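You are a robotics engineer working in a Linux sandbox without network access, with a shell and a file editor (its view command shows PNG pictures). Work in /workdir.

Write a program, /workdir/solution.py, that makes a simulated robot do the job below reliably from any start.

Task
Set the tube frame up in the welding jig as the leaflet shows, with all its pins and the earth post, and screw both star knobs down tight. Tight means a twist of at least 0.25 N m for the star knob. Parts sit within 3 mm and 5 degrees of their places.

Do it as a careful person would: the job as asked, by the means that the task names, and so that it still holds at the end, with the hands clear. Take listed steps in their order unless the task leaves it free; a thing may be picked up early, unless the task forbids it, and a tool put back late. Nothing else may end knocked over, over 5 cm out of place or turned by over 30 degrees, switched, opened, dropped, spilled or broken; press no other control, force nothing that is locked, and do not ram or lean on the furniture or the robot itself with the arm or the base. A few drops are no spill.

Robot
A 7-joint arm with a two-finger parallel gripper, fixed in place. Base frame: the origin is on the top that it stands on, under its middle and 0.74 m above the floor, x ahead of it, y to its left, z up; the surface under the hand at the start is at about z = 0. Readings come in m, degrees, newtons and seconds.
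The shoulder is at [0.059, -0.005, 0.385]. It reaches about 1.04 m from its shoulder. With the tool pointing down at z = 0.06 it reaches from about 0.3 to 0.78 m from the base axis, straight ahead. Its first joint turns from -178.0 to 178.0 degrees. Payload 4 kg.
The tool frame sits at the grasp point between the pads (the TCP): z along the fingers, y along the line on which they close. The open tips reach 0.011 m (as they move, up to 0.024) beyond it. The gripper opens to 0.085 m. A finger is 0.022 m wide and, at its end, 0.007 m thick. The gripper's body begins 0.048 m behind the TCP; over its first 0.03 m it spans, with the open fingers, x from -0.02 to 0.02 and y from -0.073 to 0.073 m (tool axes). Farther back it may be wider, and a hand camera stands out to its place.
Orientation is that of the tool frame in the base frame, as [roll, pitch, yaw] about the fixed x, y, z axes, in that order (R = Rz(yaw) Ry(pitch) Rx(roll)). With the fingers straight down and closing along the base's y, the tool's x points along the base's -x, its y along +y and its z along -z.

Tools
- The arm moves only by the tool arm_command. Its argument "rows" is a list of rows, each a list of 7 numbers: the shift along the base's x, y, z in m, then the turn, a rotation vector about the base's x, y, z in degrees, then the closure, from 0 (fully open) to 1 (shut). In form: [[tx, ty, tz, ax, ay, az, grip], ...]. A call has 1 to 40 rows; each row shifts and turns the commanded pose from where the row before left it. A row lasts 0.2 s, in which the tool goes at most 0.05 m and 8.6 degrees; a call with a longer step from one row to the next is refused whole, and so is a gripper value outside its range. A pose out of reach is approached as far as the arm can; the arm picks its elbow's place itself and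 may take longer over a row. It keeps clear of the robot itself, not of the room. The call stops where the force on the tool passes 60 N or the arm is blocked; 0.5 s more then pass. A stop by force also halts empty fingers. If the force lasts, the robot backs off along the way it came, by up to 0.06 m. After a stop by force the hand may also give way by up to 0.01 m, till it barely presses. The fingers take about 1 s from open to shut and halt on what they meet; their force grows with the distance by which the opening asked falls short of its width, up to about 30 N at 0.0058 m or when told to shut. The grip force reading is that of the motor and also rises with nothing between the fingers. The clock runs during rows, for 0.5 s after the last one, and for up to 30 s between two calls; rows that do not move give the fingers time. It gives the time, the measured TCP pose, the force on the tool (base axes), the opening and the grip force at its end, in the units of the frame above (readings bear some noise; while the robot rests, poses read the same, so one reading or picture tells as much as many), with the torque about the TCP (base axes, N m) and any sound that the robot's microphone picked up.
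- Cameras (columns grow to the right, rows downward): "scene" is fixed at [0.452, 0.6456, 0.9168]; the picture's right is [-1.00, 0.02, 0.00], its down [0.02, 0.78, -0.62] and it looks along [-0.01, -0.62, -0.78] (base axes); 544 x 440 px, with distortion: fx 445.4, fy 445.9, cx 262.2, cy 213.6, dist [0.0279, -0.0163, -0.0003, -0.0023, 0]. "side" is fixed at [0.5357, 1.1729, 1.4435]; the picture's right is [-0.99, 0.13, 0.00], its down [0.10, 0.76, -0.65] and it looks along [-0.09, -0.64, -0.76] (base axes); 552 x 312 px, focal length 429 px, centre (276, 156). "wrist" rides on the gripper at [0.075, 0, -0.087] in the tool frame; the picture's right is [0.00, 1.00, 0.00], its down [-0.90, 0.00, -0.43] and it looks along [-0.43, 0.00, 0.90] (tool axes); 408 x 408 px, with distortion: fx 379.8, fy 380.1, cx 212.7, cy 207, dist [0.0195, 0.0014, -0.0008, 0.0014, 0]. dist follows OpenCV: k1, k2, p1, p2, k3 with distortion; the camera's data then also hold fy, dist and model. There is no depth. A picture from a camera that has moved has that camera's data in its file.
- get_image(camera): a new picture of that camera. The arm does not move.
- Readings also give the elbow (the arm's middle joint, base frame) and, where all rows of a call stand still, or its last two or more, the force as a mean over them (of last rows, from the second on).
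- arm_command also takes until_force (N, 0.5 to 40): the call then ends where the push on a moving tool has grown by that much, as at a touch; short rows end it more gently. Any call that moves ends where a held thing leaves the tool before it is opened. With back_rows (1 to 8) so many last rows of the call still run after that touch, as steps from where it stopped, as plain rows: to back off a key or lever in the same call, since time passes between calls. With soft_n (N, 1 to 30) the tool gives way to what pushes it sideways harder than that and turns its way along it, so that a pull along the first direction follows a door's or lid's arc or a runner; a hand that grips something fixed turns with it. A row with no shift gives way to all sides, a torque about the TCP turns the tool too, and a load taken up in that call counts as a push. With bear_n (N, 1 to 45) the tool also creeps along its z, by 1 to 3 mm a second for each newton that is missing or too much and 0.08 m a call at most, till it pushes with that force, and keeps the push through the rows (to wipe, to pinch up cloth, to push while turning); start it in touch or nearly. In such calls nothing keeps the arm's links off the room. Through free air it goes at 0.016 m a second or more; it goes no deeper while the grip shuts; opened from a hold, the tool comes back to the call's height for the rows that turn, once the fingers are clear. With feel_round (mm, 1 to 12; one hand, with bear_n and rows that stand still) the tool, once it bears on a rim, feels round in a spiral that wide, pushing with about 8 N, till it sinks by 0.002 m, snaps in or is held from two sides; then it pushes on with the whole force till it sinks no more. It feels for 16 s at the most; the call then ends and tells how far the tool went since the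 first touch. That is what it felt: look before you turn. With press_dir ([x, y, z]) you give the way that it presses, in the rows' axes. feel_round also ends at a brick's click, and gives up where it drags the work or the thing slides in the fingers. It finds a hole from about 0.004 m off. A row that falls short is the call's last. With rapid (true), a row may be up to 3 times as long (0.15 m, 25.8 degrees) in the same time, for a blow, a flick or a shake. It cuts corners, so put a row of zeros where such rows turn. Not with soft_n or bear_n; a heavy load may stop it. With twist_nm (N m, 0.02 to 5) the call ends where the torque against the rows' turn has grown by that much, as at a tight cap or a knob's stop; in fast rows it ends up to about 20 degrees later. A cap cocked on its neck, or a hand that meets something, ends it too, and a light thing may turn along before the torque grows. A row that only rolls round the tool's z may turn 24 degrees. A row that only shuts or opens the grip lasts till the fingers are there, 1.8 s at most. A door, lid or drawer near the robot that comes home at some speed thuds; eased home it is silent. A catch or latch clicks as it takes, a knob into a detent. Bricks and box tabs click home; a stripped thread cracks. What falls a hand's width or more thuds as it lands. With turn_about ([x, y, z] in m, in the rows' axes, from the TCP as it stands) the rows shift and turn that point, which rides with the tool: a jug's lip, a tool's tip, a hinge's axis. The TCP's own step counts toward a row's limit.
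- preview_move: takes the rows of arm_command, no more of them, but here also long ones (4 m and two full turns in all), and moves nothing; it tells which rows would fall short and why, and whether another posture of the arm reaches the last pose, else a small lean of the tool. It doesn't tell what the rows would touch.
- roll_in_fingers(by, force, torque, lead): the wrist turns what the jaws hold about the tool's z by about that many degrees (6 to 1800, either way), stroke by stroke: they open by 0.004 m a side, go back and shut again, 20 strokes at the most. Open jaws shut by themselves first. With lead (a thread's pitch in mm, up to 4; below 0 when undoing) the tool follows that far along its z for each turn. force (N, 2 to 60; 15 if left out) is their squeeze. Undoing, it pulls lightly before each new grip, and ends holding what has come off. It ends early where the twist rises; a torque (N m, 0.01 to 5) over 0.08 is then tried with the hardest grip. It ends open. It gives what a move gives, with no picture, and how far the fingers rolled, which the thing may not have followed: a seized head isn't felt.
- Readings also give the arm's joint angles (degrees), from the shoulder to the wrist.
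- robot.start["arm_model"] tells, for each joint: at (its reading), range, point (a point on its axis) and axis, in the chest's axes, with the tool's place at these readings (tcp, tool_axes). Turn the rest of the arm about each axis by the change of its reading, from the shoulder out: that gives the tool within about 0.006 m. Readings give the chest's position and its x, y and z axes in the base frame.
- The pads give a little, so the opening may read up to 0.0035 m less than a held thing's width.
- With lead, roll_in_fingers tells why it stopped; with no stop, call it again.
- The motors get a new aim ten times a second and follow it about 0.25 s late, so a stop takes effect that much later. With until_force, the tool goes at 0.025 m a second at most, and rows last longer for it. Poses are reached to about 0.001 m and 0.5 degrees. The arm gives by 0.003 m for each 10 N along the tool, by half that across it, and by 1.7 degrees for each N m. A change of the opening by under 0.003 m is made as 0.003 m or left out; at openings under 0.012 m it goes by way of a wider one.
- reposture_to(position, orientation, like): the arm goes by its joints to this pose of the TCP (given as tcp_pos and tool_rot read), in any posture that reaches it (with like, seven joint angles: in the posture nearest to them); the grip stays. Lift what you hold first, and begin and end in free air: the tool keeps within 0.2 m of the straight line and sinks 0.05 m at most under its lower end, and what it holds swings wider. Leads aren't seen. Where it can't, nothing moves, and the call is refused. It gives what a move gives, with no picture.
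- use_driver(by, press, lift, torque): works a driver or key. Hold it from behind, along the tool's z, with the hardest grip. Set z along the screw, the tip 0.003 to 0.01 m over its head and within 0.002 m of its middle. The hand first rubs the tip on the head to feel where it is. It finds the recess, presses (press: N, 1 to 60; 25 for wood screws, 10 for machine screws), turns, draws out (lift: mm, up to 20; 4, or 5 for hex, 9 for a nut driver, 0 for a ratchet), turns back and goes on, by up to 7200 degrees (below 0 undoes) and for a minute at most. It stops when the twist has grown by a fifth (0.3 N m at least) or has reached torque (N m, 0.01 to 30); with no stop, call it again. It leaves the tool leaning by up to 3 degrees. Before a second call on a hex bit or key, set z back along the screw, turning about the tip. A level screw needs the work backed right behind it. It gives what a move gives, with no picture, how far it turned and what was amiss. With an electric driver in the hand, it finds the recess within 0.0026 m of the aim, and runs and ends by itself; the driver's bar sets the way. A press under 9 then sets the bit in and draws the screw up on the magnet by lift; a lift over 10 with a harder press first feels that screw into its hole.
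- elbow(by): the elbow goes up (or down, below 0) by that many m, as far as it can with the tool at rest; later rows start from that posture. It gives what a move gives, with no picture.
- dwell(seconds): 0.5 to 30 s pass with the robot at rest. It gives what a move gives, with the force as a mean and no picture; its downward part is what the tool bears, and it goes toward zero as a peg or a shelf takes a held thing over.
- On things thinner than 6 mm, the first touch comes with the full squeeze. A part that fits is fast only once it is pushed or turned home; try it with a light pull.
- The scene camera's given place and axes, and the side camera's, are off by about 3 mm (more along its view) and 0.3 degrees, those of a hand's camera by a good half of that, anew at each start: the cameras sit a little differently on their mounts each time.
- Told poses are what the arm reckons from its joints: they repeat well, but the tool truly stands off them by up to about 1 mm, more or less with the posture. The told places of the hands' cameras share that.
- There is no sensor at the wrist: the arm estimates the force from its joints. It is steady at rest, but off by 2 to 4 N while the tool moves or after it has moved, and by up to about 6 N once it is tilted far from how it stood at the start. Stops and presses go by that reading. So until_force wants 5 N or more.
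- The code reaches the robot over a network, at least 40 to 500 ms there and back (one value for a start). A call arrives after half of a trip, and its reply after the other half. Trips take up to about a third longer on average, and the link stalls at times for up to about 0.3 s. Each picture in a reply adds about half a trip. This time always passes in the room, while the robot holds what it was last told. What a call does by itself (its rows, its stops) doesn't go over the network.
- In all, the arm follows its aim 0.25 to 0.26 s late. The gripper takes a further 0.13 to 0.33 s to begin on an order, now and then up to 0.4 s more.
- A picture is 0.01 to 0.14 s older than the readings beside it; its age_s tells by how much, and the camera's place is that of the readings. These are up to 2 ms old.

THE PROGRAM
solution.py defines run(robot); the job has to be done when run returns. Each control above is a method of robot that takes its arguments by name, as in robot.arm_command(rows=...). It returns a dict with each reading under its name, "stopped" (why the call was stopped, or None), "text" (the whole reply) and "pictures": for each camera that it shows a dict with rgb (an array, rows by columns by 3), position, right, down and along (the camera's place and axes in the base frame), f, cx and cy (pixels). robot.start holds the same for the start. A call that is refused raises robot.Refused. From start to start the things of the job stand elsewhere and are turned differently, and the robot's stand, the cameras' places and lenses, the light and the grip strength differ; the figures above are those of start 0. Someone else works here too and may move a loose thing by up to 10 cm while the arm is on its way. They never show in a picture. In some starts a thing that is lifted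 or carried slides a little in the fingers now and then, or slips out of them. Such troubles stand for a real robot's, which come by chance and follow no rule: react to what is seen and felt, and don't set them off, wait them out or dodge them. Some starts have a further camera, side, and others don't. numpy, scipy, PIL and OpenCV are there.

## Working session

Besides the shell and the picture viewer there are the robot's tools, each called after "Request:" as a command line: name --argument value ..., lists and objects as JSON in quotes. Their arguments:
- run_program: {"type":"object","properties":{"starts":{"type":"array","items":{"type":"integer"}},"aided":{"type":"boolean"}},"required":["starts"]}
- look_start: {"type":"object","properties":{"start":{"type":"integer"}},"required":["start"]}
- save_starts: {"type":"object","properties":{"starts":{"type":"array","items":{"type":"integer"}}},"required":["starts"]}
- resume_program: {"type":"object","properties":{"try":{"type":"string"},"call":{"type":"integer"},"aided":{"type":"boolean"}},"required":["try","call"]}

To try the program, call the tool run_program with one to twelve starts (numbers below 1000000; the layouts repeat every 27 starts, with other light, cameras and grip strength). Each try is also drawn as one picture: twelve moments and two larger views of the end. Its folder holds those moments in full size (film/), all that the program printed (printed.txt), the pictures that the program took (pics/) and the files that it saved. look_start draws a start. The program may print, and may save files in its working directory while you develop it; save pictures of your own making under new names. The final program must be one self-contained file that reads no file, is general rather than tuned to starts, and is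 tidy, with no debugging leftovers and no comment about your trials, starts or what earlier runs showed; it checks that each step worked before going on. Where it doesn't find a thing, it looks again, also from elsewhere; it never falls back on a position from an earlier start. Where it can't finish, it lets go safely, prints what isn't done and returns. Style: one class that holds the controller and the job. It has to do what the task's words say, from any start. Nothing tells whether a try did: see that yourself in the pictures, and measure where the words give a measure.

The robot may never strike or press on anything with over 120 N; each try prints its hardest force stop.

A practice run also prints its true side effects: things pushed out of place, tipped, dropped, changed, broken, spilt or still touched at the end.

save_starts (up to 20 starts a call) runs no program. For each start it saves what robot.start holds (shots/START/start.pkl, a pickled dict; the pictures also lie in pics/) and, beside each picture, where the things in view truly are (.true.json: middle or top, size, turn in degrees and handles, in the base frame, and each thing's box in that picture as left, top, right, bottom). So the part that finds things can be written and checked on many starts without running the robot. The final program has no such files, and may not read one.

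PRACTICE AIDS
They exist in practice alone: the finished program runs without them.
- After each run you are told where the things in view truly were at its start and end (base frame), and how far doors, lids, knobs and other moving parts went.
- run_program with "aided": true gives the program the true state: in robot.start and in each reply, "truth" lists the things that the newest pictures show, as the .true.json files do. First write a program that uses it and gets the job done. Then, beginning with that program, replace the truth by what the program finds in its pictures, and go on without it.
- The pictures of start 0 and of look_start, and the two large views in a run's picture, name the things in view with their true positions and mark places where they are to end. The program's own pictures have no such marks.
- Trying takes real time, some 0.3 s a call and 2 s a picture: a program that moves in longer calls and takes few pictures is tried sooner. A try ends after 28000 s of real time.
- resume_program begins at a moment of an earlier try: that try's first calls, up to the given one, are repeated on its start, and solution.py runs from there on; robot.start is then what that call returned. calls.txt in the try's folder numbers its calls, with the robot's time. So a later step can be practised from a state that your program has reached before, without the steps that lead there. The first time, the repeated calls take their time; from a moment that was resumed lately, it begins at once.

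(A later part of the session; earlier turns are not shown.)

```bash
cd /workdir && cat src/c_move.py src/d_view.py
```

```text
    # ------------------------------------------------------------------ moving

    def note(self, reading, aim=None):
        """Keeps a reading and the commanded pose, and checks the grip. Tells whether the arm followed."""
        self.reading = reading
        self.tool = pose(reading["tcp_pos"], *reading["tool_rot"][::-1])
        self.gap = reading["finger_gap"]
        followed = aim is not None and not reading["stopped"] and norm(aim[:3, 3] - self.tool[:3, 3]) < 0.008
        self.aim = aim if followed else self.tool
        if self.held and not self.spans(self.held.width):
            held, self.held = self.held, None
            self.set_gap(0)
            if self.gap > 0.005:
                self.held, held.width = held, self.gap
            raise Setback("it has slipped")
        return followed

    def spans(self, width):
        return -0.0045 < self.gap - width < 0.002

    def command(self, tools, **options):
        """Moves through some poses, a row for each. Tells whether it got there without a stop."""
        aim, rows = self.aim, []
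        for tool in tools:
            shift, turn = np.round(tool[:3, 3] - aim[:3, 3], 4), np.round(turn_between(aim, tool), 1)
            aim = stepped(aim, shift, turn)
            rows.append(np.r_[shift, turn, self.closure].tolist())
        try:
            reading = self.robot.arm_command(rows=rows, **options)
        except self.robot.Refused as refusal:
            raise Setback(f"a move was refused: {refusal}") from None
        return self.note(reading, aim)

    def line(self, *goals, step=0.02, **options):
        """Moves in straight lines through some poses, with a short rest at each."""
        tools = []
        for here, goal in itertools.pairwise((self.aim, *goals)):
            shift, turn = goal[:3, 3] - here[:3, 3], turn_between(here, goal)
            count = min(40 // len(goals) - 1, math.ceil(max(norm(shift) / step, norm(turn) / 5, 1)))
            tools += [stepped(here, shift * share, turn * share) for share in np.arange(1, count + 1) / count] + [goal]
        return self.command(tools, **options)

    def feel_to(self, *goals, force=8):
        """Moves slowly through some poses, ending at a touch. Tells whether there was none."""
        return self.line(*goals, step=0.005, until_force=force)

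    def travel(self, goal):
        """Goes to a pose in free air, by the joints, round whatever stands in the way."""
        barred = []
        while len(barred) < 6:
            here = np.array(self.reading["joint angles"])
            stops = []
            for stop in self.route(goal, barred[2:]):
                count = math.ceil(max(np.abs(stop - here) / (60, 60, 60, 60, 90, 60, 360)))
                stops += list(np.linspace(here, stop, max(count, 1) + 1)[1:])
                here = stop
            for tool, stop in zip(list(self.forward(stops)[0][:-1]) + [goal], stops):
                if not self.repose(tool, stop):
                    barred.append(stop)
                    if len(barred) <= 2 and self.glide(tool, stop) and tool is goal:
                        return
                    break
            else:
                return
        raise Setback("the arm found no way to the place")

    def glide(self, tool, joints):
        """The tool's path of one stretch of a way, with the posture left to the arm."""
        tools = [*self.forward(np.linspace(self.reading["joint angles"], joints, 6)[1:-1])[0], tool]
        return all(self.line(goal) for goal in tools) and norm(turn_between(self.tool, tool)) < 2

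    def repose(self, tool, joints):
        """One stretch of a way by the joints. Tells whether the robot took it."""
        angles = Rotation.from_matrix(tool[:3, :3]).as_euler("xyz", degrees=True)
        try:
            reading = self.robot.reposture_to(position=tool[:3, 3].tolist(), orientation=angles.tolist(),
                                              like=joints.tolist())
        except self.robot.Refused:
            return False
        self.note(reading, tool)
        if reading["stopped"]:
            raise Setback(f"the arm was stopped: {reading['stopped']}")
        return True

    def set_gap(self, gap):
        self.closure = min(1.0, max(0.0, 1 - gap / FULL_GAP))
        self.command([self.aim])

    # ------------------------------------------------------------------ pictures

    @staticmethod
    def told_camera(picture):
        camera = pose(picture["position"])
        axes = np.array([picture["right"], picture["down"], picture["along"]]).T
        camera[:3, :3] = Rotation.from_matrix(axes).as_matrix()
        return camera

    def make_view(self, picture, on_hand):
        """A picture with its camera. A hand camera's view also keeps the tool's pose."""
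        view = Record(rgb=np.asarray(picture["rgb"], np.float32), gap=self.gap, slopes=None, classes=None,
                      before=None, things=[],
                      tool=self.tool if on_hand else None,
                      camera=self.tool @ self.mount if on_hand else self.told_camera(picture),
                      focal=np.array([picture["f"], picture.get("fy", picture["f"])]),
                      centre=np.array([picture["cx"], picture["cy"]]),
                      dist=np.array(picture.get("dist", np.zeros(5)), float))
        view.open = self.finger_mask(view)
        return view

    def snap(self, camera="wrist"):
        picture = self.robot.get_image(camera=camera)["pictures"][camera]
        return self.make_view(picture, camera == "wrist")

    @staticmethod
    def project(view, points, camera=None):
        """Pixels of points; those outside the lens's field land far off the picture."""
        local = carry(invert(view.camera if camera is None else camera), points)
        depth = np.maximum(local[..., 2], 1e-4)
        x, y = local[..., 0] / depth, local[..., 1] / depth
        k1, k2, p1, p2, k3 = view.dist
        r2 = np.minimum(x * x + y * y, 1.0)
        swell = 1 + r2 * (k1 + r2 * (k2 + r2 * k3))
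        bent = np.stack([x * swell + 2 * p1 * x * y + p2 * (r2 + 2 * x * x),
                         y * swell + p1 * (r2 + 2 * y * y) + 2 * p2 * x * y], -1)
        return (bent * view.focal + view.centre).clip(-5000, 5000)

    @staticmethod
    def cast(view, pixels, height):
        """Where the rays through pixels meet a level plane."""
        matrix = np.array([[view.focal[0], 0, view.centre[0]], [0, view.focal[1], view.centre[1]],
                           [0, 0, 1]])
        flat = cv2.undistortPoints(np.asarray(pixels, float).reshape(-1, 1, 2), matrix, view.dist)
        rays = np.c_[flat[:, 0], np.ones(len(flat))] @ view.camera[:3, :3].T
        eye = view.camera[:3, 3]
        return eye + rays * ((height - eye[2]) / np.minimum(rays[:, 2], -1e-6))[:, None]

    @staticmethod
    def sample(image, pixels, outside=0.0):
        """An image's values at pixels, given as rows x columns x 2."""
        pixels = pixels.astype(np.float32)
        return cv2.remap(image, pixels[..., 0], pixels[..., 1], cv2.INTER_LINEAR,
                         borderMode=cv2.BORDER_CONSTANT, borderValue=(outside,) * 4)

    @staticmethod
    def grid(frame, low, high, step, height):
        """A level grid of points, rows along a frame's y and columns along its x."""
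        x, y = np.meshgrid(np.arange(low[0], high[0], step), np.arange(low[1], high[1], step))
        points = carry(frame, np.stack([x, y, np.zeros_like(x)], -1))
        points[..., 2] = height
        return points

    def camera_at(self, target, distance, side, slant):
        """The tool pose whose camera looks at a target, slanted from above towards a bearing.

        The camera's bracket points towards that bearing too.
        """
        camera = pose(target, side, slant) @ pose((0, 0, distance), yaw=-90, roll=180)
        return camera @ invert(self.mount)

    @staticmethod
    def hidden(points, eye, solids):
        """Which points a solid hides from an eye."""
        shut = np.zeros(len(points), bool)
        for solid in solids:
            at_eye = (solid[:, :3] @ eye + solid[:, 3])[:, None]
            at_point = solid[:, :3] @ points.T + solid[:, 3:]
            if ((at_eye > 0) & (at_point > 0)).any(0).all():
                continue
            change = at_eye - at_point
            crossing = at_eye / np.where(np.abs(change) < 1e-12, 1e-12, change)
            enters = np.where(change > -1e-12, crossing, 0).max(0).clip(0, None)
            leaves = np.where(change > -1e-12, 1, crossing).min(0).clip(None, 1)
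            shut |= enters < leaves
        return shut

    def finger_boxes(self, gap):
        """The two fingers as boxes in the tool frame, each by its lowest and highest corner."""
        boxes = np.array([((-11, 0, -38), (11, 7.5, 0)), ((-8, 0, -38), (8, 14, -6)),
                          ((-15, 0, -52), (15, 32, -38)), ((-20, -12, -70), (20, 32, -52))])
        boxes = boxes * MM + (0, gap / 2, self.tip_reach(gap))
        return np.sort(np.vstack([boxes, boxes * (1, -1, 1)]), 1)

    def finger_solids(self, view):
        return [self.box(low, high, view.tool) for low, high in self.finger_boxes(view.gap)]

    def finger_mask(self, view):
        """1 where a picture shows the room, 0 where it shows the robot's fingers."""
        mask = np.ones(view.rgb.shape[:2], np.uint8)
        if view.tool is None:
            return mask
        for box in self.finger_boxes(view.gap):
            pixels = self.project(view, carry(view.tool, list(itertools.product(*box.T))))
            cv2.fillConvexPoly(mask, cv2.convexHull(np.round(pixels).astype(np.int32)), 0)
        return cv2.erode(mask, np.ones((9, 9) if self.calibrated else (19, 19)))

    def in_sight(self, view, points, solids=(), masked=True):
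        """Which points a view shows."""
        shape, points = points.shape[:-1], points.reshape(-1, 3)
        pixels = np.round(self.project(view, points)).astype(int)
        seen = ((pixels > 2) & (pixels < np.array(view.open.shape[::-1]) - 3)).all(1)
        if masked:
            seen[seen] = view.open[pixels[seen, 1], pixels[seen, 0]] > 0
        if seen.any():
            seen[seen] = ~self.hidden(points[seen], view.camera[:3, 3], solids)
        return seen.reshape(shape)

    def foresee(self, tool):
        """The view that the open hand would have at a tool pose, without its picture."""
        return Record(**{**vars(self.first_view), "tool": tool, "camera": tool @ self.mount})

    def vantages(self, target, distance, slants=(0, 12, -12, 25, -25), without=(), unlike=()):
        """Tool poses for a look at a target, the handiest first; not from directions used before."""
        options = list(itertools.product(range(0, 360, 20), slants))
        tools = np.array([self.camera_at(target, distance, *option) for option in options])
        fine = self.in_reach(tools)
        if fine.any():
            fine[fine] = self.clearance(tools[fine], self.moving_balls(), self.airspace()) > 0.022
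        solids = self.obstacles(without, False)
        round_it = target + 0.012 * np.array([heading(angle) for angle in range(0, 360, 60)])
        found = []
        for tool, (_, slant) in zip(tools[fine], np.array(options)[fine]):
            eye = (tool @ self.mount)[:3, 3]
            _, costs = self.easiest(tool, self.reading["joint angles"])
            if len(costs):
                cost = costs[0] + 0.12 * abs(slant - slants[0]) + 8 * self.hidden(round_it, eye, solids).mean()
                for other in unlike:
                    apart = math.degrees(norm(unit(eye - target) - unit(other.camera[:3, 3] - target)))
                    cost += 0.3 * max(0, 32 - apart)
                found.append((cost, tool))
        return [tool for _, tool in sorted(found, key=lambda entry: entry[0])]

    def look_from(self, tools):
        """A picture from the first of these tool poses that the arm gets to."""
        for tool in tools[:4]:
            try:
                self.travel(tool)
            except Setback:
                continue
            return self.snap()
        raise Setback("found no place to look from")

    # ------------------------------------------------------------------ the jig and the table

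    def spot_jig(self, views):
        """The jig's rough pose from the pattern of its yellow rings, or None."""
        step = 0.002
        points = self.grid(np.eye(4), (-0.4, -0.9), (0.9, 0.9), step, JIG_SIZE[2])
        flats = [self.sample(view.rgb, self.project(view, points)) for view in views]
        radius = np.hypot(*np.mgrid[-13:14, -13:14]) * step

        def ringed(image):
            ring, round_it, hole = [cv2.filter2D(image, -1, (mask / mask.sum()).astype(np.float32))
                                    for mask in ((radius > 0.0105) & (radius < 0.0165),
                                                 (radius > 0.02) & (radius < 0.025), radius < 0.007)]
            return ring - np.maximum(round_it, hole)

        yellow = np.max([ringed(flat[..., :2].mean(-1) - flat[..., 2]) for flat in flats], 0)
        red = np.max([ringed(flat[..., 0] - flat[..., 1]) for flat in flats], 0)
        peaks = (yellow == cv2.dilate(yellow, np.ones((15, 15)))) & (yellow > 12)
        rings = points[peaks][np.argsort(-yellow[peaks])[:12]]
        pattern = np.c_[np.vstack([OUTER_PINS, INNER_PINS]), np.zeros(8)]
        best, best_score = None, 5.0
        for (a, b), (c, d) in itertools.product(itertools.permutations(rings, 2),
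                                                itertools.combinations(pattern, 2)):
            if abs(norm(b - a) - norm(d - c)) > 0.008 or norm(d - c) < 0.19:
                continue
            jig = pose((a + b) / 2, bearing(b - a) - bearing(d - c)) @ pose(-(c + d) / 2)
            misses = norm(carry(jig, pattern)[:, None] - rings).min(1)
            cell = (carry(jig, [*EARTH_HOLE, 0]) - points[0, 0])[:2] / step
            redness = self.sample(red, cell[None, None])[0, 0]
            score = np.exp(-(misses / 0.006) ** 2).sum() + min(redness, 50) / 100
            if redness > 8 and score > best_score:
                best, best_score = jig, score
        return best

    def find_table(self, views):
        """The table top as a solid: the wood round the jig, squared to the jig."""
        step, low = 0.005, np.array([-1.1, -0.9])
        points = self.grid(self.jig.pose, low, -low, step, 0.0)
        wood = np.zeros(points.shape[:2], np.uint8)
        for view in views:
            red, green, blue = np.moveaxis(self.sample(view.rgb, self.project(view, points)), -1, 0)
            wood |= (red > green) & (green > 1.17 * blue) & (red > 1.4 * blue + 5)
        wood = cv2.morphologyEx(wood, cv2.MORPH_OPEN, np.ones((5, 5)))
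        _, labels, stats, _ = cv2.connectedComponentsWithStats(cv2.dilate(wood, np.ones((13, 13))))
        rows, columns = np.nonzero(wood & (labels == 1 + np.argmax(stats[1:, cv2.CC_STAT_AREA])))
        first, last = np.percentile(np.c_[columns, rows], (0.3, 99.7), axis=0) * step + low
        return self.box((*first, -1), (*last, 2), self.jig.pose)

    def on_table(self, points, margin=0.0):
        return (points @ self.table[2:6, :3].T + self.table[2:6, 3]).max(-1) < -margin

    def survey_poses(self, known=(), distance=0.46, slants=(0, 12, -12, 25, -25)):
        """Tool poses from which the hand camera sees what the known views leave of the table."""
        step = 0.02
        cells = self.grid(self.jig.pose, (-1.1, -0.9), (1.1, 0.9), step, 0.025)
        solids = self.furniture()
        wanted = self.on_table(cells, 0.02) & (norm(cells - self.shoulder * (1, 1, 0)) < 1.0)
        covers = self.distance(cells.reshape(1, -1, 3) + UP * 0.01, np.zeros(cells.size // 3), solids)
        wanted &= covers.reshape(wanted.shape) > 0.005

        def strike(view):
            rays = unit(view.camera[:3, 3] - cells)
            wanted[self.in_sight(view, cells, solids) & (rays[..., 2] > 0.8)] = False

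        for view in known:
            strike(view)
        found = []
        disc = cv2.getStructuringElement(cv2.MORPH_ELLIPSE, (19, 19)).astype(np.float32)
        for _ in range(24):
            gain = cv2.filter2D(wanted.astype(np.float32), -1, disc, borderType=cv2.BORDER_CONSTANT)
            if gain.max() < 9:
                break
            near = wanted & (norm(cells - cells.reshape(-1, 3)[np.argmax(gain)]) < 0.19)
            tools = self.vantages(cells[near].mean(0), distance, slants, self.things)
            before = wanted.sum()
            if tools:
                strike(self.foresee(tools[0]))
            if before - wanted.sum() >= 6:
                found.append(tools[:4])
            else:
                wanted &= ~near
        return sorted(found, key=lambda tools: bearing(tools[0][:3, 3] - self.shoulder))
```

```bash
cd /workdir && cat src/e_fit.py
```

```text
    # ------------------------------------------------------------------ fitting shapes to pictures

    def contours(self, kind, eye, up):
        """Points and tangents of the edges that a thing shows to an eye, all in its own frame."""
        def loop(points):
            return np.c_[points, unit(np.roll(points, -1, 0) - np.roll(points, 1, 0))]

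        def circle(radius, z, centre=(0, 0), spacing=1.5 * MM):
            angles = np.linspace(0, 2 * np.pi, max(16, int(2 * np.pi * radius / spacing)), False)
            return loop(np.c_[np.cos(angles), np.sin(angles), 0 * angles] * radius + (*centre, z))

        def stretch(a, b, spacing=1.5 * MM):
            count = min(40, int(norm(np.subtract(b, a)) / spacing))
            points = np.linspace(a, b, count + 2)[1:-1]
            return np.c_[points, np.tile(unit(np.subtract(b, a)), (count, 1))]

        def ring_of(corners, spacing=1.5 * MM):
            return [stretch(a, b, spacing) for a, b in zip(corners, np.roll(corners, -1, 0))]

        def flanks(radius, low, high):
            if norm(eye[:2]) < 0.3 * abs(eye[2] - high) + radius:
                return []
            feet = [radius * heading(bearing(eye) + side * math.degrees(math.acos(radius / norm(eye[:2]))))
                    for side in (-1, 1)]
            return [stretch(foot + UP * low, foot + UP * high) for foot in feet]

        body = self.solids(kind, np.eye(4), min)
        if kind == "jig":
            edges = [circle(HOLE_RADIUS, 0, hole, 3 * MM) for hole in HOLES]
            edges += [circle(radius, 0, hole, 3 * MM) for radius in RING_RADII
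                      for hole in np.vstack([OUTER_PINS, INNER_PINS, EARTH_HOLE])]
        elif kind == "knob":
            angles = np.linspace(0, 2 * np.pi, 84, False)
            radii = STAR_RADIUS - STAR_DEPTH * (1 - np.cos(angles * LOBES)) / 2
            star = np.c_[np.cos(angles), np.sin(angles), 0 * angles] * radii[:, None]
            (hub, _), (_, low), _, (_, high) = PROFILES[kind]
            edges = [loop(star + UP * low), loop(star + UP * high), circle(hub, 0), circle(hub, low)]
            edges += [circle(BORE_RADIUS, z, spacing=MM) for z in (0, high)] + flanks(hub, 0, low)
            if norm(eye[:2]) > 0.3 * abs(eye[2] - high) + STAR_RADIUS:
                across = np.cross(unit(star - eye * (1, 1, 0)), eye)[:, 2]
                edges += [stretch(tip + UP * low, tip + UP * high) for tip in star[[across.argmin(), across.argmax()]]]
            body = [self.drum(hub, 0, low), self.drum(STAR_RADIUS - STAR_DEPTH / 2, low, high)]
        elif kind in PROFILES:
            edges = [circle(radius, z) for radius, z in PROFILES[kind]]
            for (radius, low), (other, high) in itertools.pairwise(PROFILES[kind]):
                edges += flanks(radius, low, high) if radius == other else []
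        elif kind == "leaflet":
            edges = ring_of(np.c_[np.array([-1, 1, 1, -1]) * EASEL_WIDTH / 2, EASEL[[5, 5, 4, 4]]])
            body = []
        else:
            height, feet, body = BLOCKS[kind][2], np.c_[self.outline(kind), np.zeros(4)], []
            normals = np.array([-UP, (0, 1, 0), UP, (0, -1, 0)])
            top = np.argmax(normals @ up)
            ends = np.array([(a, b, b + UP * height, a + UP * height) for a, b in (feet[[0, 3]], feet[[1, 2]])])
            ends = np.roll(ends, 3 - top, 1)
            edges = ring_of(ends[[0, 1, 1, 0], [0, 0, 3, 3]], 0.6 * MM)
            for side in edges[::2] if kind in TUBES else []:
                side[:, :3] -= normals[top] * TUBE_CORNER
            for face, sign in zip(ends, (-1, 1)) if kind != "rack" else ():
                if sign * unit(np.cross(face[1] - face[0], face[3] - face[0])) @ unit(eye - face[1]) > 0.1:
                    edges += ring_of(face)[:3]
                    if kind in TUBES:
                        edges += ring_of(face + (face.mean(0) - face) * 2 * TUBE_WALL / height)
            holes = {"bar": [(0, 0)], "rack": RACK_HOLES}.get(kind, []) if top % 2 == 0 else []
            edges += [circle(BORE_RADIUS if kind == "bar" else HOLE_RADIUS, height * top / 2, hole, MM) for hole in holes]
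        edges = np.vstack(edges)
        edges = edges[~self.hidden(edges[:, :3], eye, [solid + (0, 0, 0, 0.5 * MM) for solid in body])]
        return edges[:, :3], edges[:, 3:]

    def shown_edges(self, view, kind, frame, solids=(), held=False):
        """A thing's edge points that a view shows, in its own frame, and their normals in the picture."""
        points, tangents = self.contours(kind, carry(invert(frame), view.camera[:3, 3]), frame[2, :3])
        if held:
            seen = self.in_sight(view, carry(frame, points), self.finger_solids(view), masked=False)
        else:
            seen = self.in_sight(view, carry(frame, points), solids)
        points, tangents = points[seen], tangents[seen]
        along = unit(self.project(view, carry(frame, points + 1e-4 * tangents))
                     - self.project(view, carry(frame, points)))
        return points, along[:, ::-1] * (1, -1)

    def edge_strength(self, view, pixels, normals):
        """How strongly the colour changes across edges, at pixels given as edges x trials x 2."""
        if view.slopes is None:
            smooth = cv2.GaussianBlur(view.rgb, (0, 0), 0.7)
            view.slopes = [cv2.Scharr(smooth, -1, *way, scale=1 / 32) for way in ((1, 0), (0, 1))]
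        by_x, by_y = [self.sample(slope, pixels) for slope in view.slopes]
        x, y = normals.T[:, :, None, None]
        return (norm(by_x * x + by_y * y) - 0.7 * norm(by_y * x - by_x * y)).clip(0, None)

    def likeness(self, kind, frames, views, solids=(), held=False, like=None):
        """For some poses much like one, the share of a thing's edges that the views bear out."""
        frames = np.asarray(frames).reshape(-1, 4, 4)
        total, count = np.zeros(len(frames)), 0
        for view in views:
            points, normals = self.shown_edges(view, kind, frames[0] if like is None else like, solids, held)
            if len(points):
                moved = np.einsum("fij,pj->pfi", frames[:, :3, :3], points) + frames[:, :3, 3]
                strength = self.edge_strength(view, self.project(view, moved), normals)
                total += (strength / (strength + 8)).sum(0)
                count += len(points)
        return total / (count + 10)

    def edge_equations(self, view, kind, frame, reach, solids=(), held=False):
        """Normal equations for the twist that lays a thing's edges on those in a picture."""
        points, normals = self.shown_edges(view, kind, frame, solids, held)
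        if len(points) < 8:
            return np.zeros((6, 6)), np.zeros(6)
        pixels = self.project(view, carry(frame, points))
        offsets = np.arange(-2 * reach - 1, 2 * reach + 1.01, 0.5)
        trials = pixels[:, None] + offsets[:, None] * normals[:, None]
        strength = self.edge_strength(view, trials, normals)
        strength = cv2.GaussianBlur(strength, (5, 1), 1.0)
        left, middle, right = strength[:, :-2], strength[:, 1:-1], strength[:, 2:]
        merit = (middle >= left) * (middle > right) * middle / (middle + 12)
        rows, best = np.arange(len(points)), np.argmax(merit * np.exp(-(offsets[1:-1] / reach) ** 2 / 2), 1)
        left, middle, right = left[rows, best], middle[rows, best], right[rows, best]
        misses = offsets[best + 1] + 0.25 * (right - left) / np.maximum(2 * middle - left - right, 1e-3)
        weights = (merit[rows, best] > 0) * middle ** 2 / (middle ** 2 + 36) / (1 + (misses / (0.6 * reach)) ** 2) ** 2
        misses = np.where(weights > 0, misses, 0)
        slopes = np.array([((self.project(view, carry(frame @ twisted(step), points)) - pixels) * normals).sum(1)
                           for step in np.eye(6) * 1e-5]) * 1e5
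        return (slopes * weights) @ slopes.T, (slopes * weights) @ misses

    def fit(self, kind, frame, views, loose, solids=(), held=False, reaches=(3, 2, 1.5, 1, 1), expected=None):
        """The pose near a given one, within a leeway of the expected one, that fits the views best."""
        start = frame if expected is None else expected
        for reach in reaches:
            matrix, vector = loose, -loose @ twist_of(invert(start) @ frame)
            for view in views:
                more = self.edge_equations(view, kind, frame, reach, solids, held)
                matrix, vector = matrix + more[0], vector + more[1]
            frame = frame @ twisted(np.linalg.solve(matrix, vector))
        return frame

    def best_shift(self, kind, frame, views, spans, step, solids=()):
        """The level shift of a pose, along and across its x, at which the views bear out most edges."""
        along, across = [np.arange(-round(span / step), round(span / step) + 1) * step for span in spans]
        level = pose(yaw=bearing(frame[:, 0]))
        frames = [shifted(frame, carry(level, (x, y, 0))) for x in along for y in across]
        return frames[int(np.argmax(self.likeness(kind, frames, views, solids, like=frame)))]

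    def agreement(self, frames, points, views, images):
        """For some poses, the mean of the views' images over a thing's points, summed over the views."""
        moved = np.einsum("fij,pj->fpi", frames[:, :3, :3], points) + frames[:, None, :3, 3]
        return sum(self.sample(image, self.project(view, moved)).mean(1) for view, image in zip(views, images))

    def climb(self, merit, frames, spread, keep=12):
        """Poses, the best first, found by scattering ever more closely round those of most merit."""
        spread = np.r_[np.multiply(spread[:3], MM), np.radians(spread[3:])]
        for scale in 0.65 ** np.arange(8):
            twists = self.dice.normal(size=(keep, 40, 6)) * spread * scale
            twists[:, 0] = 0
            frames = (frames[np.argsort(-merit(frames))[:keep], None] @ twisted(twists)).reshape(-1, 4, 4)
        return frames[np.argsort(-merit(frames))]

    def calibrate(self, views):
        """Finds the jig's pose and how the hand camera sits on its mount, from views of the holes."""
        for _ in range(3):
            matrix = block_diag(leeway(20, 20, 0.3, 0, 0, 5), leeway(2, 2, 4, 0.3, 0.3, 0.3))
            vector = -matrix @ np.r_[UP * (self.jig.pose[2, 3] - JIG_SIZE[2]), np.zeros(3),
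                                     twist_of(invert(self.told_mount) @ self.mount)]
            for view in views:
                if len(self.shown_edges(view, "jig", self.jig.pose)[0]) < 200:
                    continue
                seen = self.best_shift("jig", self.jig.pose, [view], (0.008, 0.008), 0.001)
                seen = self.fit("jig", seen, [view], leeway(5, 5, 5, 1, 1, 1), reaches=(2, 1.5, 1, 1))
                sureness = self.edge_equations(view, "jig", seen, 1)[0] + np.eye(6)
                arm = leeway(0.4, 0.4, 0.4, 0.05, 0.05, 0.05, invert(self.jig.pose) @ view.tool)
                spread = np.linalg.inv(sureness) + np.linalg.inv(arm)
                effect = np.c_[np.eye(6), -adjoint(invert(self.jig.pose) @ view.camera)]
                weighed = effect.T @ np.linalg.inv(spread)
                matrix += weighed @ effect
                vector += weighed @ twist_of(invert(self.jig.pose) @ seen)
            change = np.linalg.solve(matrix, vector)
            self.jig.pose = self.jig.pose @ twisted(change[:6])
            self.mount = self.mount @ twisted(change[6:])
            for view in views:
                view.camera = view.tool @ self.mount
        self.level = self.jig.pose[2, 3] - JIG_SIZE[2]
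        self.calibrated = True
        for view in views:
            view.open = self.finger_mask(view)
```

```bash
cd /workdir && cat src/f_find.py
```

```text
    # ------------------------------------------------------------------ finding things

    @staticmethod
    def tints(view):
        """For each pixel: log ratios of blue to red and of green to red, and the red itself."""
        red, green, blue = np.moveaxis(cv2.GaussianBlur(view.rgb, (0, 0), 0.6) + 8, -1, 0)
        return np.stack([np.log(blue / red), np.log(green / red), red], -1)

    def table_pixels(self, view, solids):
        """Which pixels of a view show the table's plane, with no finger or solid before it."""
        height, width = view.open.shape
        pixels = np.stack(np.meshgrid(np.arange(0.5, width, 2), np.arange(0.5, height, 2)), -1)
        points = self.cast(view, pixels, self.level + 0.001)
        bare = self.on_table(points) & ~self.hidden(points, view.camera[:3, 3], solids)
        bare = cv2.resize(bare.reshape(pixels.shape[:2]).astype(np.uint8), (width, height))
        return (cv2.erode(bare, np.ones((3, 3))) & view.open).astype(np.float32)

    def learn_wood(self, views):
        solids = self.obstacles()
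        tints = np.vstack([self.tints(view)[self.table_pixels(view, solids) > 0] for view in views])
        self.wood = np.median(tints[tints[:, 0] < np.percentile(tints[:, 0], 80)], 0)

    def classify(self, view):
        """For each pixel, from 0 to 1: how far it is neutral, blue, copper, and anything but wood."""
        if view.classes is None:
            cool, green, red = np.moveaxis(self.tints(view) - self.wood * (1, 1, 0), -1, 0)
            wood = (np.abs(cool) < 0.15) & (view.open > 0)
            shade = red / (np.median(red[wood]) if wood.mean() > 0.03 else self.wood[2])

            blue, copper = ramp(cool, 0.85, 1.15), ramp(-green, 0.13, 0.25)
            neutral = np.maximum(ramp(cool, 0.13, 0.33), ramp(shade, 0.4, 0.3)) * (1 - blue)
            view.classes = np.float32([neutral, blue, copper, np.max([neutral, blue, copper], 0)])
        return view.classes

    def section(self, views, masks, points, colour):
        """The views' evidence for a colour at points in space, from -1 (against) to 1."""
        total, weights = 0, 0
        for view, mask in zip(views, masks):
            pixels, rays = self.project(view, points), view.camera[:3, 3] - points
            weight = self.sample(mask, pixels) * unit(rays)[..., 2] ** 8 * (0.4 / norm(rays)) ** 2
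            total = total + weight * (2 * self.sample(self.classify(view)[colour], pixels) - 1)
            weights = weights + weight
        return ((total - 0.003) / (weights + 0.01)).astype(np.float32)

    @staticmethod
    def resting(kind, attitude):
        """A thing's pose in a level frame on the surface under its middle."""
        angle, top = ATTITUDES[kind][attitude][:2]
        if kind in BLOCKS:
            return pose((0, 0, top * MM / 2), roll=angle) @ pose((0, 0, -BLOCKS[kind][2] / 2))
        girth, height = PROFILES[kind].max(0)
        girth = STAR_STAND if kind == "knob" else girth
        return pose((0, 0, girth if attitude == "lying" else height / 2), pitch=angle) @ pose((0, 0, -height / 2))

    def template(self, kind, attitude, yaw, step):
        """A kernel that is positive on what shows of a thing from above and negative round it."""
        half = np.array(ATTITUDES[kind][attitude][2:]) * MM
        cells = math.ceil((norm(half) + 6 * step) / step)
        points = np.stack(np.meshgrid(*[np.arange(-cells, cells + 1) * step] * 2), -1)
        x, y = np.moveaxis(points @ pose(yaw=yaw)[:2, :2], -1, 0)
        beside, beyond = np.abs(y) - half[1], np.abs(x) - half[0]
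        if kind == "rack":
            beside = beyond = norm(np.stack([x, y], -1)[:, :, None] - RACK_HOLES).min(-1) - HOLE_RADIUS + step
        elif kind in MITRED and attitude == "upright":
            beyond = (beyond + half[1] - y) / math.sqrt(2)
        elif half[0] == half[1]:
            beside = beyond = np.hypot(x, y) - half[0]
        outside = np.maximum(beside, beyond)
        band = (outside > 1.5 * step) & (outside < 5 * step)
        inside, ends = outside < 0, band & (beside < 0)
        rim = band / band.sum()
        if ends.any():
            rim = (rim + ends / ends.sum()) / 2
        return ((inside / inside.sum() - rim) / 2).astype(np.float32)

    def sightings(self, kind, views, masks, centre, span, count):
        """Likely poses of a kind of thing on the table near a place, with scores, the best first."""
        step, found = 0.002, []
        for attitude, (_, top, length, width) in ATTITUDES[kind].items():
            if kind in PROFILES:
                turns = range(0, 1 if length == width else 180, 15)
            else:
                turns = range(0, 360 if kind in MITRED and attitude == "upright" else 180, 3)
            points = self.grid(centre, -np.array(span), span, step, self.level + top * MM)
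            evidence = self.section(views, masks, points, COLOURS.get(kind, NEUTRAL))
            best, best_turn = np.full(evidence.shape, -9, np.float32), np.zeros(evidence.shape)
            for turn in turns:
                score = cv2.filter2D(evidence, -1, self.template(kind, attitude, turn, step),
                                     borderType=cv2.BORDER_CONSTANT)
                best_turn[score > best] = turn
                best = np.maximum(best, score)
            peaks = (best == cv2.dilate(best, np.ones((11, 11)))) & (best > 0.3)
            for index in np.argsort(-best[peaks])[:count]:
                base = pose(points[peaks][index] - UP * top * MM, bearing(centre[:, 0]) + best_turn[peaks][index])
                found.append(self.settle(kind, attitude, base, views))
                found[-1].score += best[peaks][index]
        return sorted(found, key=lambda sighting: -sighting.score)

    def settle(self, kind, attitude, base, views, along=0.006):
        """Fits a thing that rests on a frame to the views that show it, searching so far along it."""
        solids = self.furniture()
        views = [view for view in views if self.in_sight(view, carry(base, self.skin(kind)), solids).any()]
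        lying, best = attitude == "lying" and kind in PROFILES, None
        for turn, spin in itertools.product((0, 180)[:1 + lying], np.arange(4 if kind == "knob" else 1) * 90 / LOBES):
            rest = self.resting(kind, attitude) @ pose(yaw=spin)
            expected = base @ pose(yaw=turn) @ rest
            frame = self.best_shift(kind, expected, views, (along, 0.006), 0.0012, solids)
            frame = self.fit(kind, frame, views, leeway(5, 5, 0, 0, 0, 8, invert(rest)), solids, expected=expected)
            edges = self.likeness(kind, frame, views, solids)[0]
            if best is None or edges > best.score:
                best = new_thing(kind, frame @ pose(yaw=-spin * lying), attitude, 0.0015, edges)
        return best

    def rival(self, thing, views):
        """The best fit of a part in another attitude that looks much alike from above, or None."""
        ways = []
        if thing.kind in MITRED:
            ways = [("upright", 180), ("upright", 0), ("lying", 0), ("inverted", 0)]
        elif thing.kind in PROFILES and thing.attitude != "lying":
            ways = [("upright", 0), ("inverted", 0)]
        fits = [self.settle(thing.kind, attitude, self.base_of(thing) @ pose(yaw=turn), views)
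                for attitude, turn in ways if (attitude, turn) != (thing.attitude, 0)]
        return max(fits, key=lambda other: other.score, default=None)

    def find_leaflet(self, views):
        """The leaflet's easel, by the white margin of its board, or None."""
        def margin(inset):
            foot, top = EASEL[[5, 4]] + np.outer((inset, -inset), unit(EASEL[4] - EASEL[5]))
            corners = np.c_[np.array([-1, 1, 1, -1]) * (EASEL_WIDTH / 2 - inset), [foot, foot, top, top]]
            return np.vstack([np.linspace(a, b, 8, False) for a, b in zip(corners, np.roll(corners, -1, 0))])

        wood = self.wood[2] * math.exp(self.wood[0])
        papers = [np.float32((view.rgb[..., 2] / wood - 1.2).clip(0, 0.5) * 2 * view.open) for view in views]
        cells = self.grid(self.jig.pose, (-0.9, -0.7), (0.9, 0.7), 0.03, self.level).reshape(-1, 3)
        frames = np.array([pose(cell, bearing(cell - self.shoulder) - 90 + turn)
                           for cell in cells[self.on_table(cells)] for turn in range(-45, 46, 15)])
        for width, spread in ((0.03, 30), (0.014, 12), (0.004, 8)):
            def merit(trials):
                return (self.agreement(trials, margin(width), views, papers)
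                        - self.agreement(trials, margin(-width), views, papers))

            frames = self.climb(merit, frames, (spread, spread, 0, 0, 0, spread / 4))
        frame = self.fit("leaflet", frames[0], views, leeway(5, 5, 0, 0, 0, 2), self.stand())
        edges = self.likeness("leaflet", frame, views, self.stand())[0]
        return new_thing("leaflet", frame, doubt=0.002, score=edges) if edges > 0.3 else None

    def overlap(self, thing, other):
        """Whether two things would take up the same room."""
        if norm(thing.pose[:3, 3] - other.pose[:3, 3]) > 0.4:
            return False
        for a, b in ((thing, other), (other, thing)):
            skin = self.skin(a.kind)
            core = carry(a.pose, np.vstack([skin, (skin + skin.mean(0)) / 2]))
            if self.distance(core[None], np.zeros(len(core)), self.solids(b.kind, b.pose), False).min() < -0.003:
                return True
        return False

    def seat_in_rack(self, thing, views):
        """Refits a pin or post that was seen over one of the rack's holes as standing in it."""
        for rack in [other for other in self.things if other.kind == "rack"]:
            holes = carry(rack.pose, np.c_[RACK_HOLES, np.full(len(RACK_HOLES), BLOCKS["rack"][2] - SHANK)])
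            apart = norm((holes - thing.pose[:3, 3])[:, :2])
            if thing.kind in ("pin", "post") and thing.attitude != "lying" and apart.min() < 0.008:
                blob = thing.score - self.likeness(thing.kind, thing.pose, views, self.furniture())[0]
                seated = self.settle(thing.kind, "upright", pose(holes[np.argmin(apart)]), views)
                seated.score, seated.racked = seated.score + blob, True
                return seated
        return thing

    def take_stock(self, views, wanted, near=None, within=None):
        """Finds up to so many things of each kind on the table, apart from those already known."""
        if near is None:
            centre, span = self.jig.pose, np.abs(self.table[[3, 4], 3] + self.table[[3, 4], :3] @ self.jig.pose[:3, 3]) + 0.06
        else:
            centre, span = pose(near), np.full(2, within)
        masks = [self.table_pixels(view, self.furniture()) for view in views]
        found = [self.seat_in_rack(sighting, views) for kind, count in wanted.items()
                 for sighting in self.sightings(kind, views, masks, centre, span, count + 3)]
        taken = []
        for thing in sorted(found, key=lambda sighting: -sighting.score):
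            others = [other for other in self.things + taken if not (thing.racked and other.kind == "rack")]
            room_for_more = sum(other.kind == thing.kind for other in taken) < wanted[thing.kind]
            sure = thing.score > (0.95 if thing.kind in ("pin", "knob", "long", "short", "cross") else 0.75)
            if sure and room_for_more and not any(self.overlap(thing, other) for other in others):
                taken.append(thing)
        return taken

    def novelty(self, view, colour):
        """For each pixel, from -1 to 1: how far it shows a colour that nothing known accounts for.

        On the bare table the colour tells that; elsewhere it takes a change since an earlier view.
        """
        shown, sure = self.classify(view)[colour], self.table_pixels(view, self.obstacles((), False))
        if view.before is not None:
            pixels = np.stack(np.meshgrid(*[np.arange(size) for size in sure.shape[::-1]]), -1)
            pixels = self.project(view.before, self.cast(view, pixels, self.jig.pose[2, 3])).reshape(pixels.shape)
            now, then = [np.log(cv2.GaussianBlur(rgb, (0, 0), 0.8) + 12) for rgb in (view.rgb, self.sample(view.before.rgb, pixels))]
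            now -= np.median(now - then, axis=(0, 1))
            near = np.ones((3, 3))
            change = np.maximum(now - cv2.dilate(then, near), (cv2.erode(then, near) - now) / 2.5).max(-1)
            shown = np.minimum(shown, np.maximum(sure, ramp(change, 0.05, 0.2)))
            old = self.table_pixels(view, self.obstacles(view.before.things, False)[len(self.stand()):])
            sure = np.maximum(sure, old * cv2.erode(self.sample(view.before.open, pixels), near))
        return np.float32((2 * shown - 1) * sure)

    def top_view(self, kind, attitude):
        """Points on what shows of a resting part from above, and points round that."""
        top, length, width = np.array(ATTITUDES[kind][attitude][1:]) * MM
        if length == width:
            rim = np.array([heading(angle) for angle in range(0, 360, 30)])
        else:
            rim = np.array([(x, y, 0) for x in np.linspace(-1, 1, 9) for y in (-1, 0, 1) if y or abs(x) == 1])
        inside = rim * (length - 0.004, width - 0.003, 0)
        return np.vstack([inside, inside * (0.9, 0.1, 0)]) + UP * top, rim * (length + 0.008, width + 0.008, 0) + UP * top

    def stray_merit(self, kind, attitude, views, images):
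        """A measure for a part's resting frames: on the news in the images, low, level and in free room."""
        inside, outside = self.top_view(kind, attitude)
        skin = carry(self.resting(kind, attitude), self.skin(kind))
        balls, solids = np.c_[skin, np.zeros(len(skin))][::1 + len(skin) // 50], self.obstacles((), False)

        def merit(bases):
            looks = self.agreement(bases, inside, views, images) - self.agreement(bases, outside, views, images) / 2
            clash = np.minimum(self.clearance(bases, balls, solids) + 0.001, 0)
            return looks / len(views) + 30 * clash - 3 * bases[:, 2, 3] - 0.3 * norm(bases[:, 2, :2])

        return merit

    def fit_stray(self, kind, attitude, spots, views, images):
        """The best fit of a part that rests anyhow, with its top on one of some spots."""
        merit, rest = self.stray_merit(kind, attitude, views, images), self.resting(kind, attitude)
        length, width = ATTITUDES[kind][attitude][2:]
        turns = Rotation.from_euler("xyz", self.dice.normal(size=(len(spots), 3)) * (4, 7, 999), degrees=True)
        places = spots - turns.apply(self.dice.choice(self.top_view(kind, attitude)[0], len(spots)))
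        seed = self.climb(merit, twisted(np.c_[places, turns.as_rotvec()]), (4 + length / 6, 4, 5, 4, 6, 4 + 400 / length))[0]
        turns = (0,) if length == width else (0, 180) if kind in BLOCKS else range(0, 180, 15)
        fits = [self.settle(kind, attitude, seed @ pose(yaw=turn), views, 0.006 + length * MM / 12) for turn in turns]
        fits, solids = sorted(fits, key=lambda thing: -thing.score)[:3], self.furniture()
        for thing in fits:
            spin = invert(rest) @ invert(self.base_of(thing)) @ thing.pose

            def both(bases):
                return 0.3 * merit(bases) + self.likeness(kind, bases @ rest @ spin, views, solids, like=thing.pose)

            for size in (1, 0.4):
                base = self.climb(both, self.base_of(thing)[None], np.array([3, 2, 3, 7, 100 / length + 1, 100 / length]) * size)[0]
                thing.pose = self.fit(kind, base @ rest, views, leeway(2, 2, 1, 2, 2, 4, invert(rest)), solids)
            thing.score, thing.astray = both(self.base_of(thing)[None])[0], True
        return max(fits, key=lambda thing: thing.score)

    def find_stray(self, kind, views):
        """The likeliest part of a kind that lies anywhere and anyhow in some views, or None."""
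        images, found = [self.novelty(view, COLOURS.get(kind, NEUTRAL)) for view in views], []
        news = [np.argwhere(cv2.erode(image, np.ones((5, 5))) > 0)[:, ::-1] for image in images]
        spots = [self.cast(view, self.dice.choice(pixels, 100), self.level + height)
                 for view, pixels in zip(views, news) if len(pixels) for height in np.arange(0.012, 0.14, 0.004)]
        spots = np.reshape(spots, (-1, 3))
        for _ in range(3):
            if len(spots):
                votes = sum(self.sample(image, self.project(view, spots)[None])[0] for view, image in zip(views, images))
                spots = spots[votes > 0.5]
            if len(spots) > 20:
                fits = [self.fit_stray(kind, attitude, self.dice.choice(spots, 2500), views, images) for attitude in ATTITUDES[kind]]
                found.append(max(fits, key=lambda thing: thing.score))
                spots = spots[norm((spots - self.base_of(found[-1])[:3, 3])[:, :2]) > 0.015 + ATTITUDES[kind]["upright"][2] * MM]
        return max(found, key=lambda thing: thing.score, default=None)

    def look_round(self, poses):
        views = []
        for tools in poses:
            try:
                views.append(self.look_from(tools))
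            except Setback:
                continue
        return views

    def find_jig(self):
        """Looks for the jig in front of the robot, then to either side."""
        views = []
        for side in (0, 35, -35, 70, -70):
            target = self.shoulder * (1, 1, 0) + heading(side) * 0.3
            views += self.look_round([[self.camera_at(target, 0.48, side, 12)]])
            found = self.spot_jig(views) if views else None
            if found is not None:
                self.jig = new_thing("jig", found)
                return views
        raise Setback("the jig was not found")

    def survey(self):
        """Finds the jig, the table, the leaflet, the rack and the parts."""
        views = self.find_jig()
        scene = self.make_view(self.robot.start["pictures"]["scene"], False)
        self.table = self.find_table([scene] + views)
        behind = new_thing("unseen", shifted(self.jig.pose, -UP * JIG_SIZE[2]))
        self.things = [self.jig, behind]
        views += self.look_round(self.survey_poses(views))
        self.things = [self.jig]
        self.calibrate(views)
        self.learn_wood(views)
        self.things.append(self.find_leaflet(views) or behind)
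        middle = self.jig.pose[:3, 3]
        out = bearing(middle - self.shoulder)
        slanted = self.look_round([[self.camera_at(middle + heading(out) * 0.04, 0.26, out + side + more, 27)
                                    for more in (0, -side / 4)] for side in (110, 0, -110)])
        views += slanted
        self.calibrate(views)
        self.things += self.take_stock(views, {"rack": 1})
        self.things += self.take_stock(views, PARTS)
        plate = self.grid(self.jig.pose, -JIG_SIZE / 2, JIG_SIZE / 2, 0.024, middle[2])
        for _ in range(2):
            tools = self.vantages(middle, 0.43, (22, 28, 14), unlike=self.references)[:16]
            unseen = [round(1 - self.in_sight(self.foresee(tool), plate).mean(), 2) for tool in tools]
            self.references.append(self.look_from([tools[index] for index in np.argsort(unseen, kind="stable")]))

    def relocate(self, thing, view):
        """Refits a part to a close view. Tells whether it lies as it was thought to.

        A part that was just found anew at a place in doubt gets the benefit of that doubt.
        """
        before, base, skin = thing.pose, self.base_of(thing), self.skin(thing.kind)
        seen = self.settle(thing.kind, thing.attitude, base, [view])
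        rival = self.rival(thing, [view])
        if rival and rival.score > max(seen.score + 0.03, 0.3):
            thing.pose, thing.attitude = rival.pose, rival.attitude
            return False
        if seen.score < (0.42 if thing.kind in BLOCKS else 0.26):
            in_doubt, self.in_doubt = self.in_doubt, before[:3, 3]
            if norm(in_doubt - before[:3, 3]) > 0.004:
                raise Setback("it is no longer where it was")
            return True
        if thing.kind in PROFILES and thing.attitude != "lying":
            spin = bearing((invert(before) @ seen.pose)[:, 0])
            seen.pose = seen.pose @ pose(yaw=wrap(spin * LOBES) / LOBES * (thing.kind == "knob") - spin)
        thing.pose, thing.doubt = seen.pose, 0.0005
        return norm(carry(thing.pose, skin) - carry(before, skin)).max() < 0.004

    def missing(self, counts):
        """How many things of each kind are not accounted for."""
        known = [thing.kind for thing in self.things + [self.held] if thing]
        return {kind: count - known.count(kind) for kind, count in counts.items() if count > known.count(kind)}

    def review(self, views):
        """Replaces what is known of the loose things in full view by what the views show."""
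        solids = self.furniture()

        def shown(thing):
            top = carry(thing.pose, self.skin(thing.kind)) * (1, 1, 0) + UP * (self.level + 0.025)
            return any(self.in_sight(view, top, solids).all() for view in views)

        self.things = [thing for thing in self.things
                       if thing.seat or thing.astray or thing.kind not in (*PARTS, "rack") or not shown(thing)]
        for counts in ({"rack": 1}, PARTS):
            self.things += self.take_stock(views, self.missing(counts))

    def look_again(self, place):
        """Looks down on a place from two directions and updates what is known of the things there."""
        target, views = np.array([*place[:2], self.level + 0.02]), []
        for distance in (0.44, 0.36, 0.3):
            if len(views) < 2:
                views += self.look_round([self.vantages(target, distance, without=self.things, unlike=views)])
        self.review(views)
        return views
```

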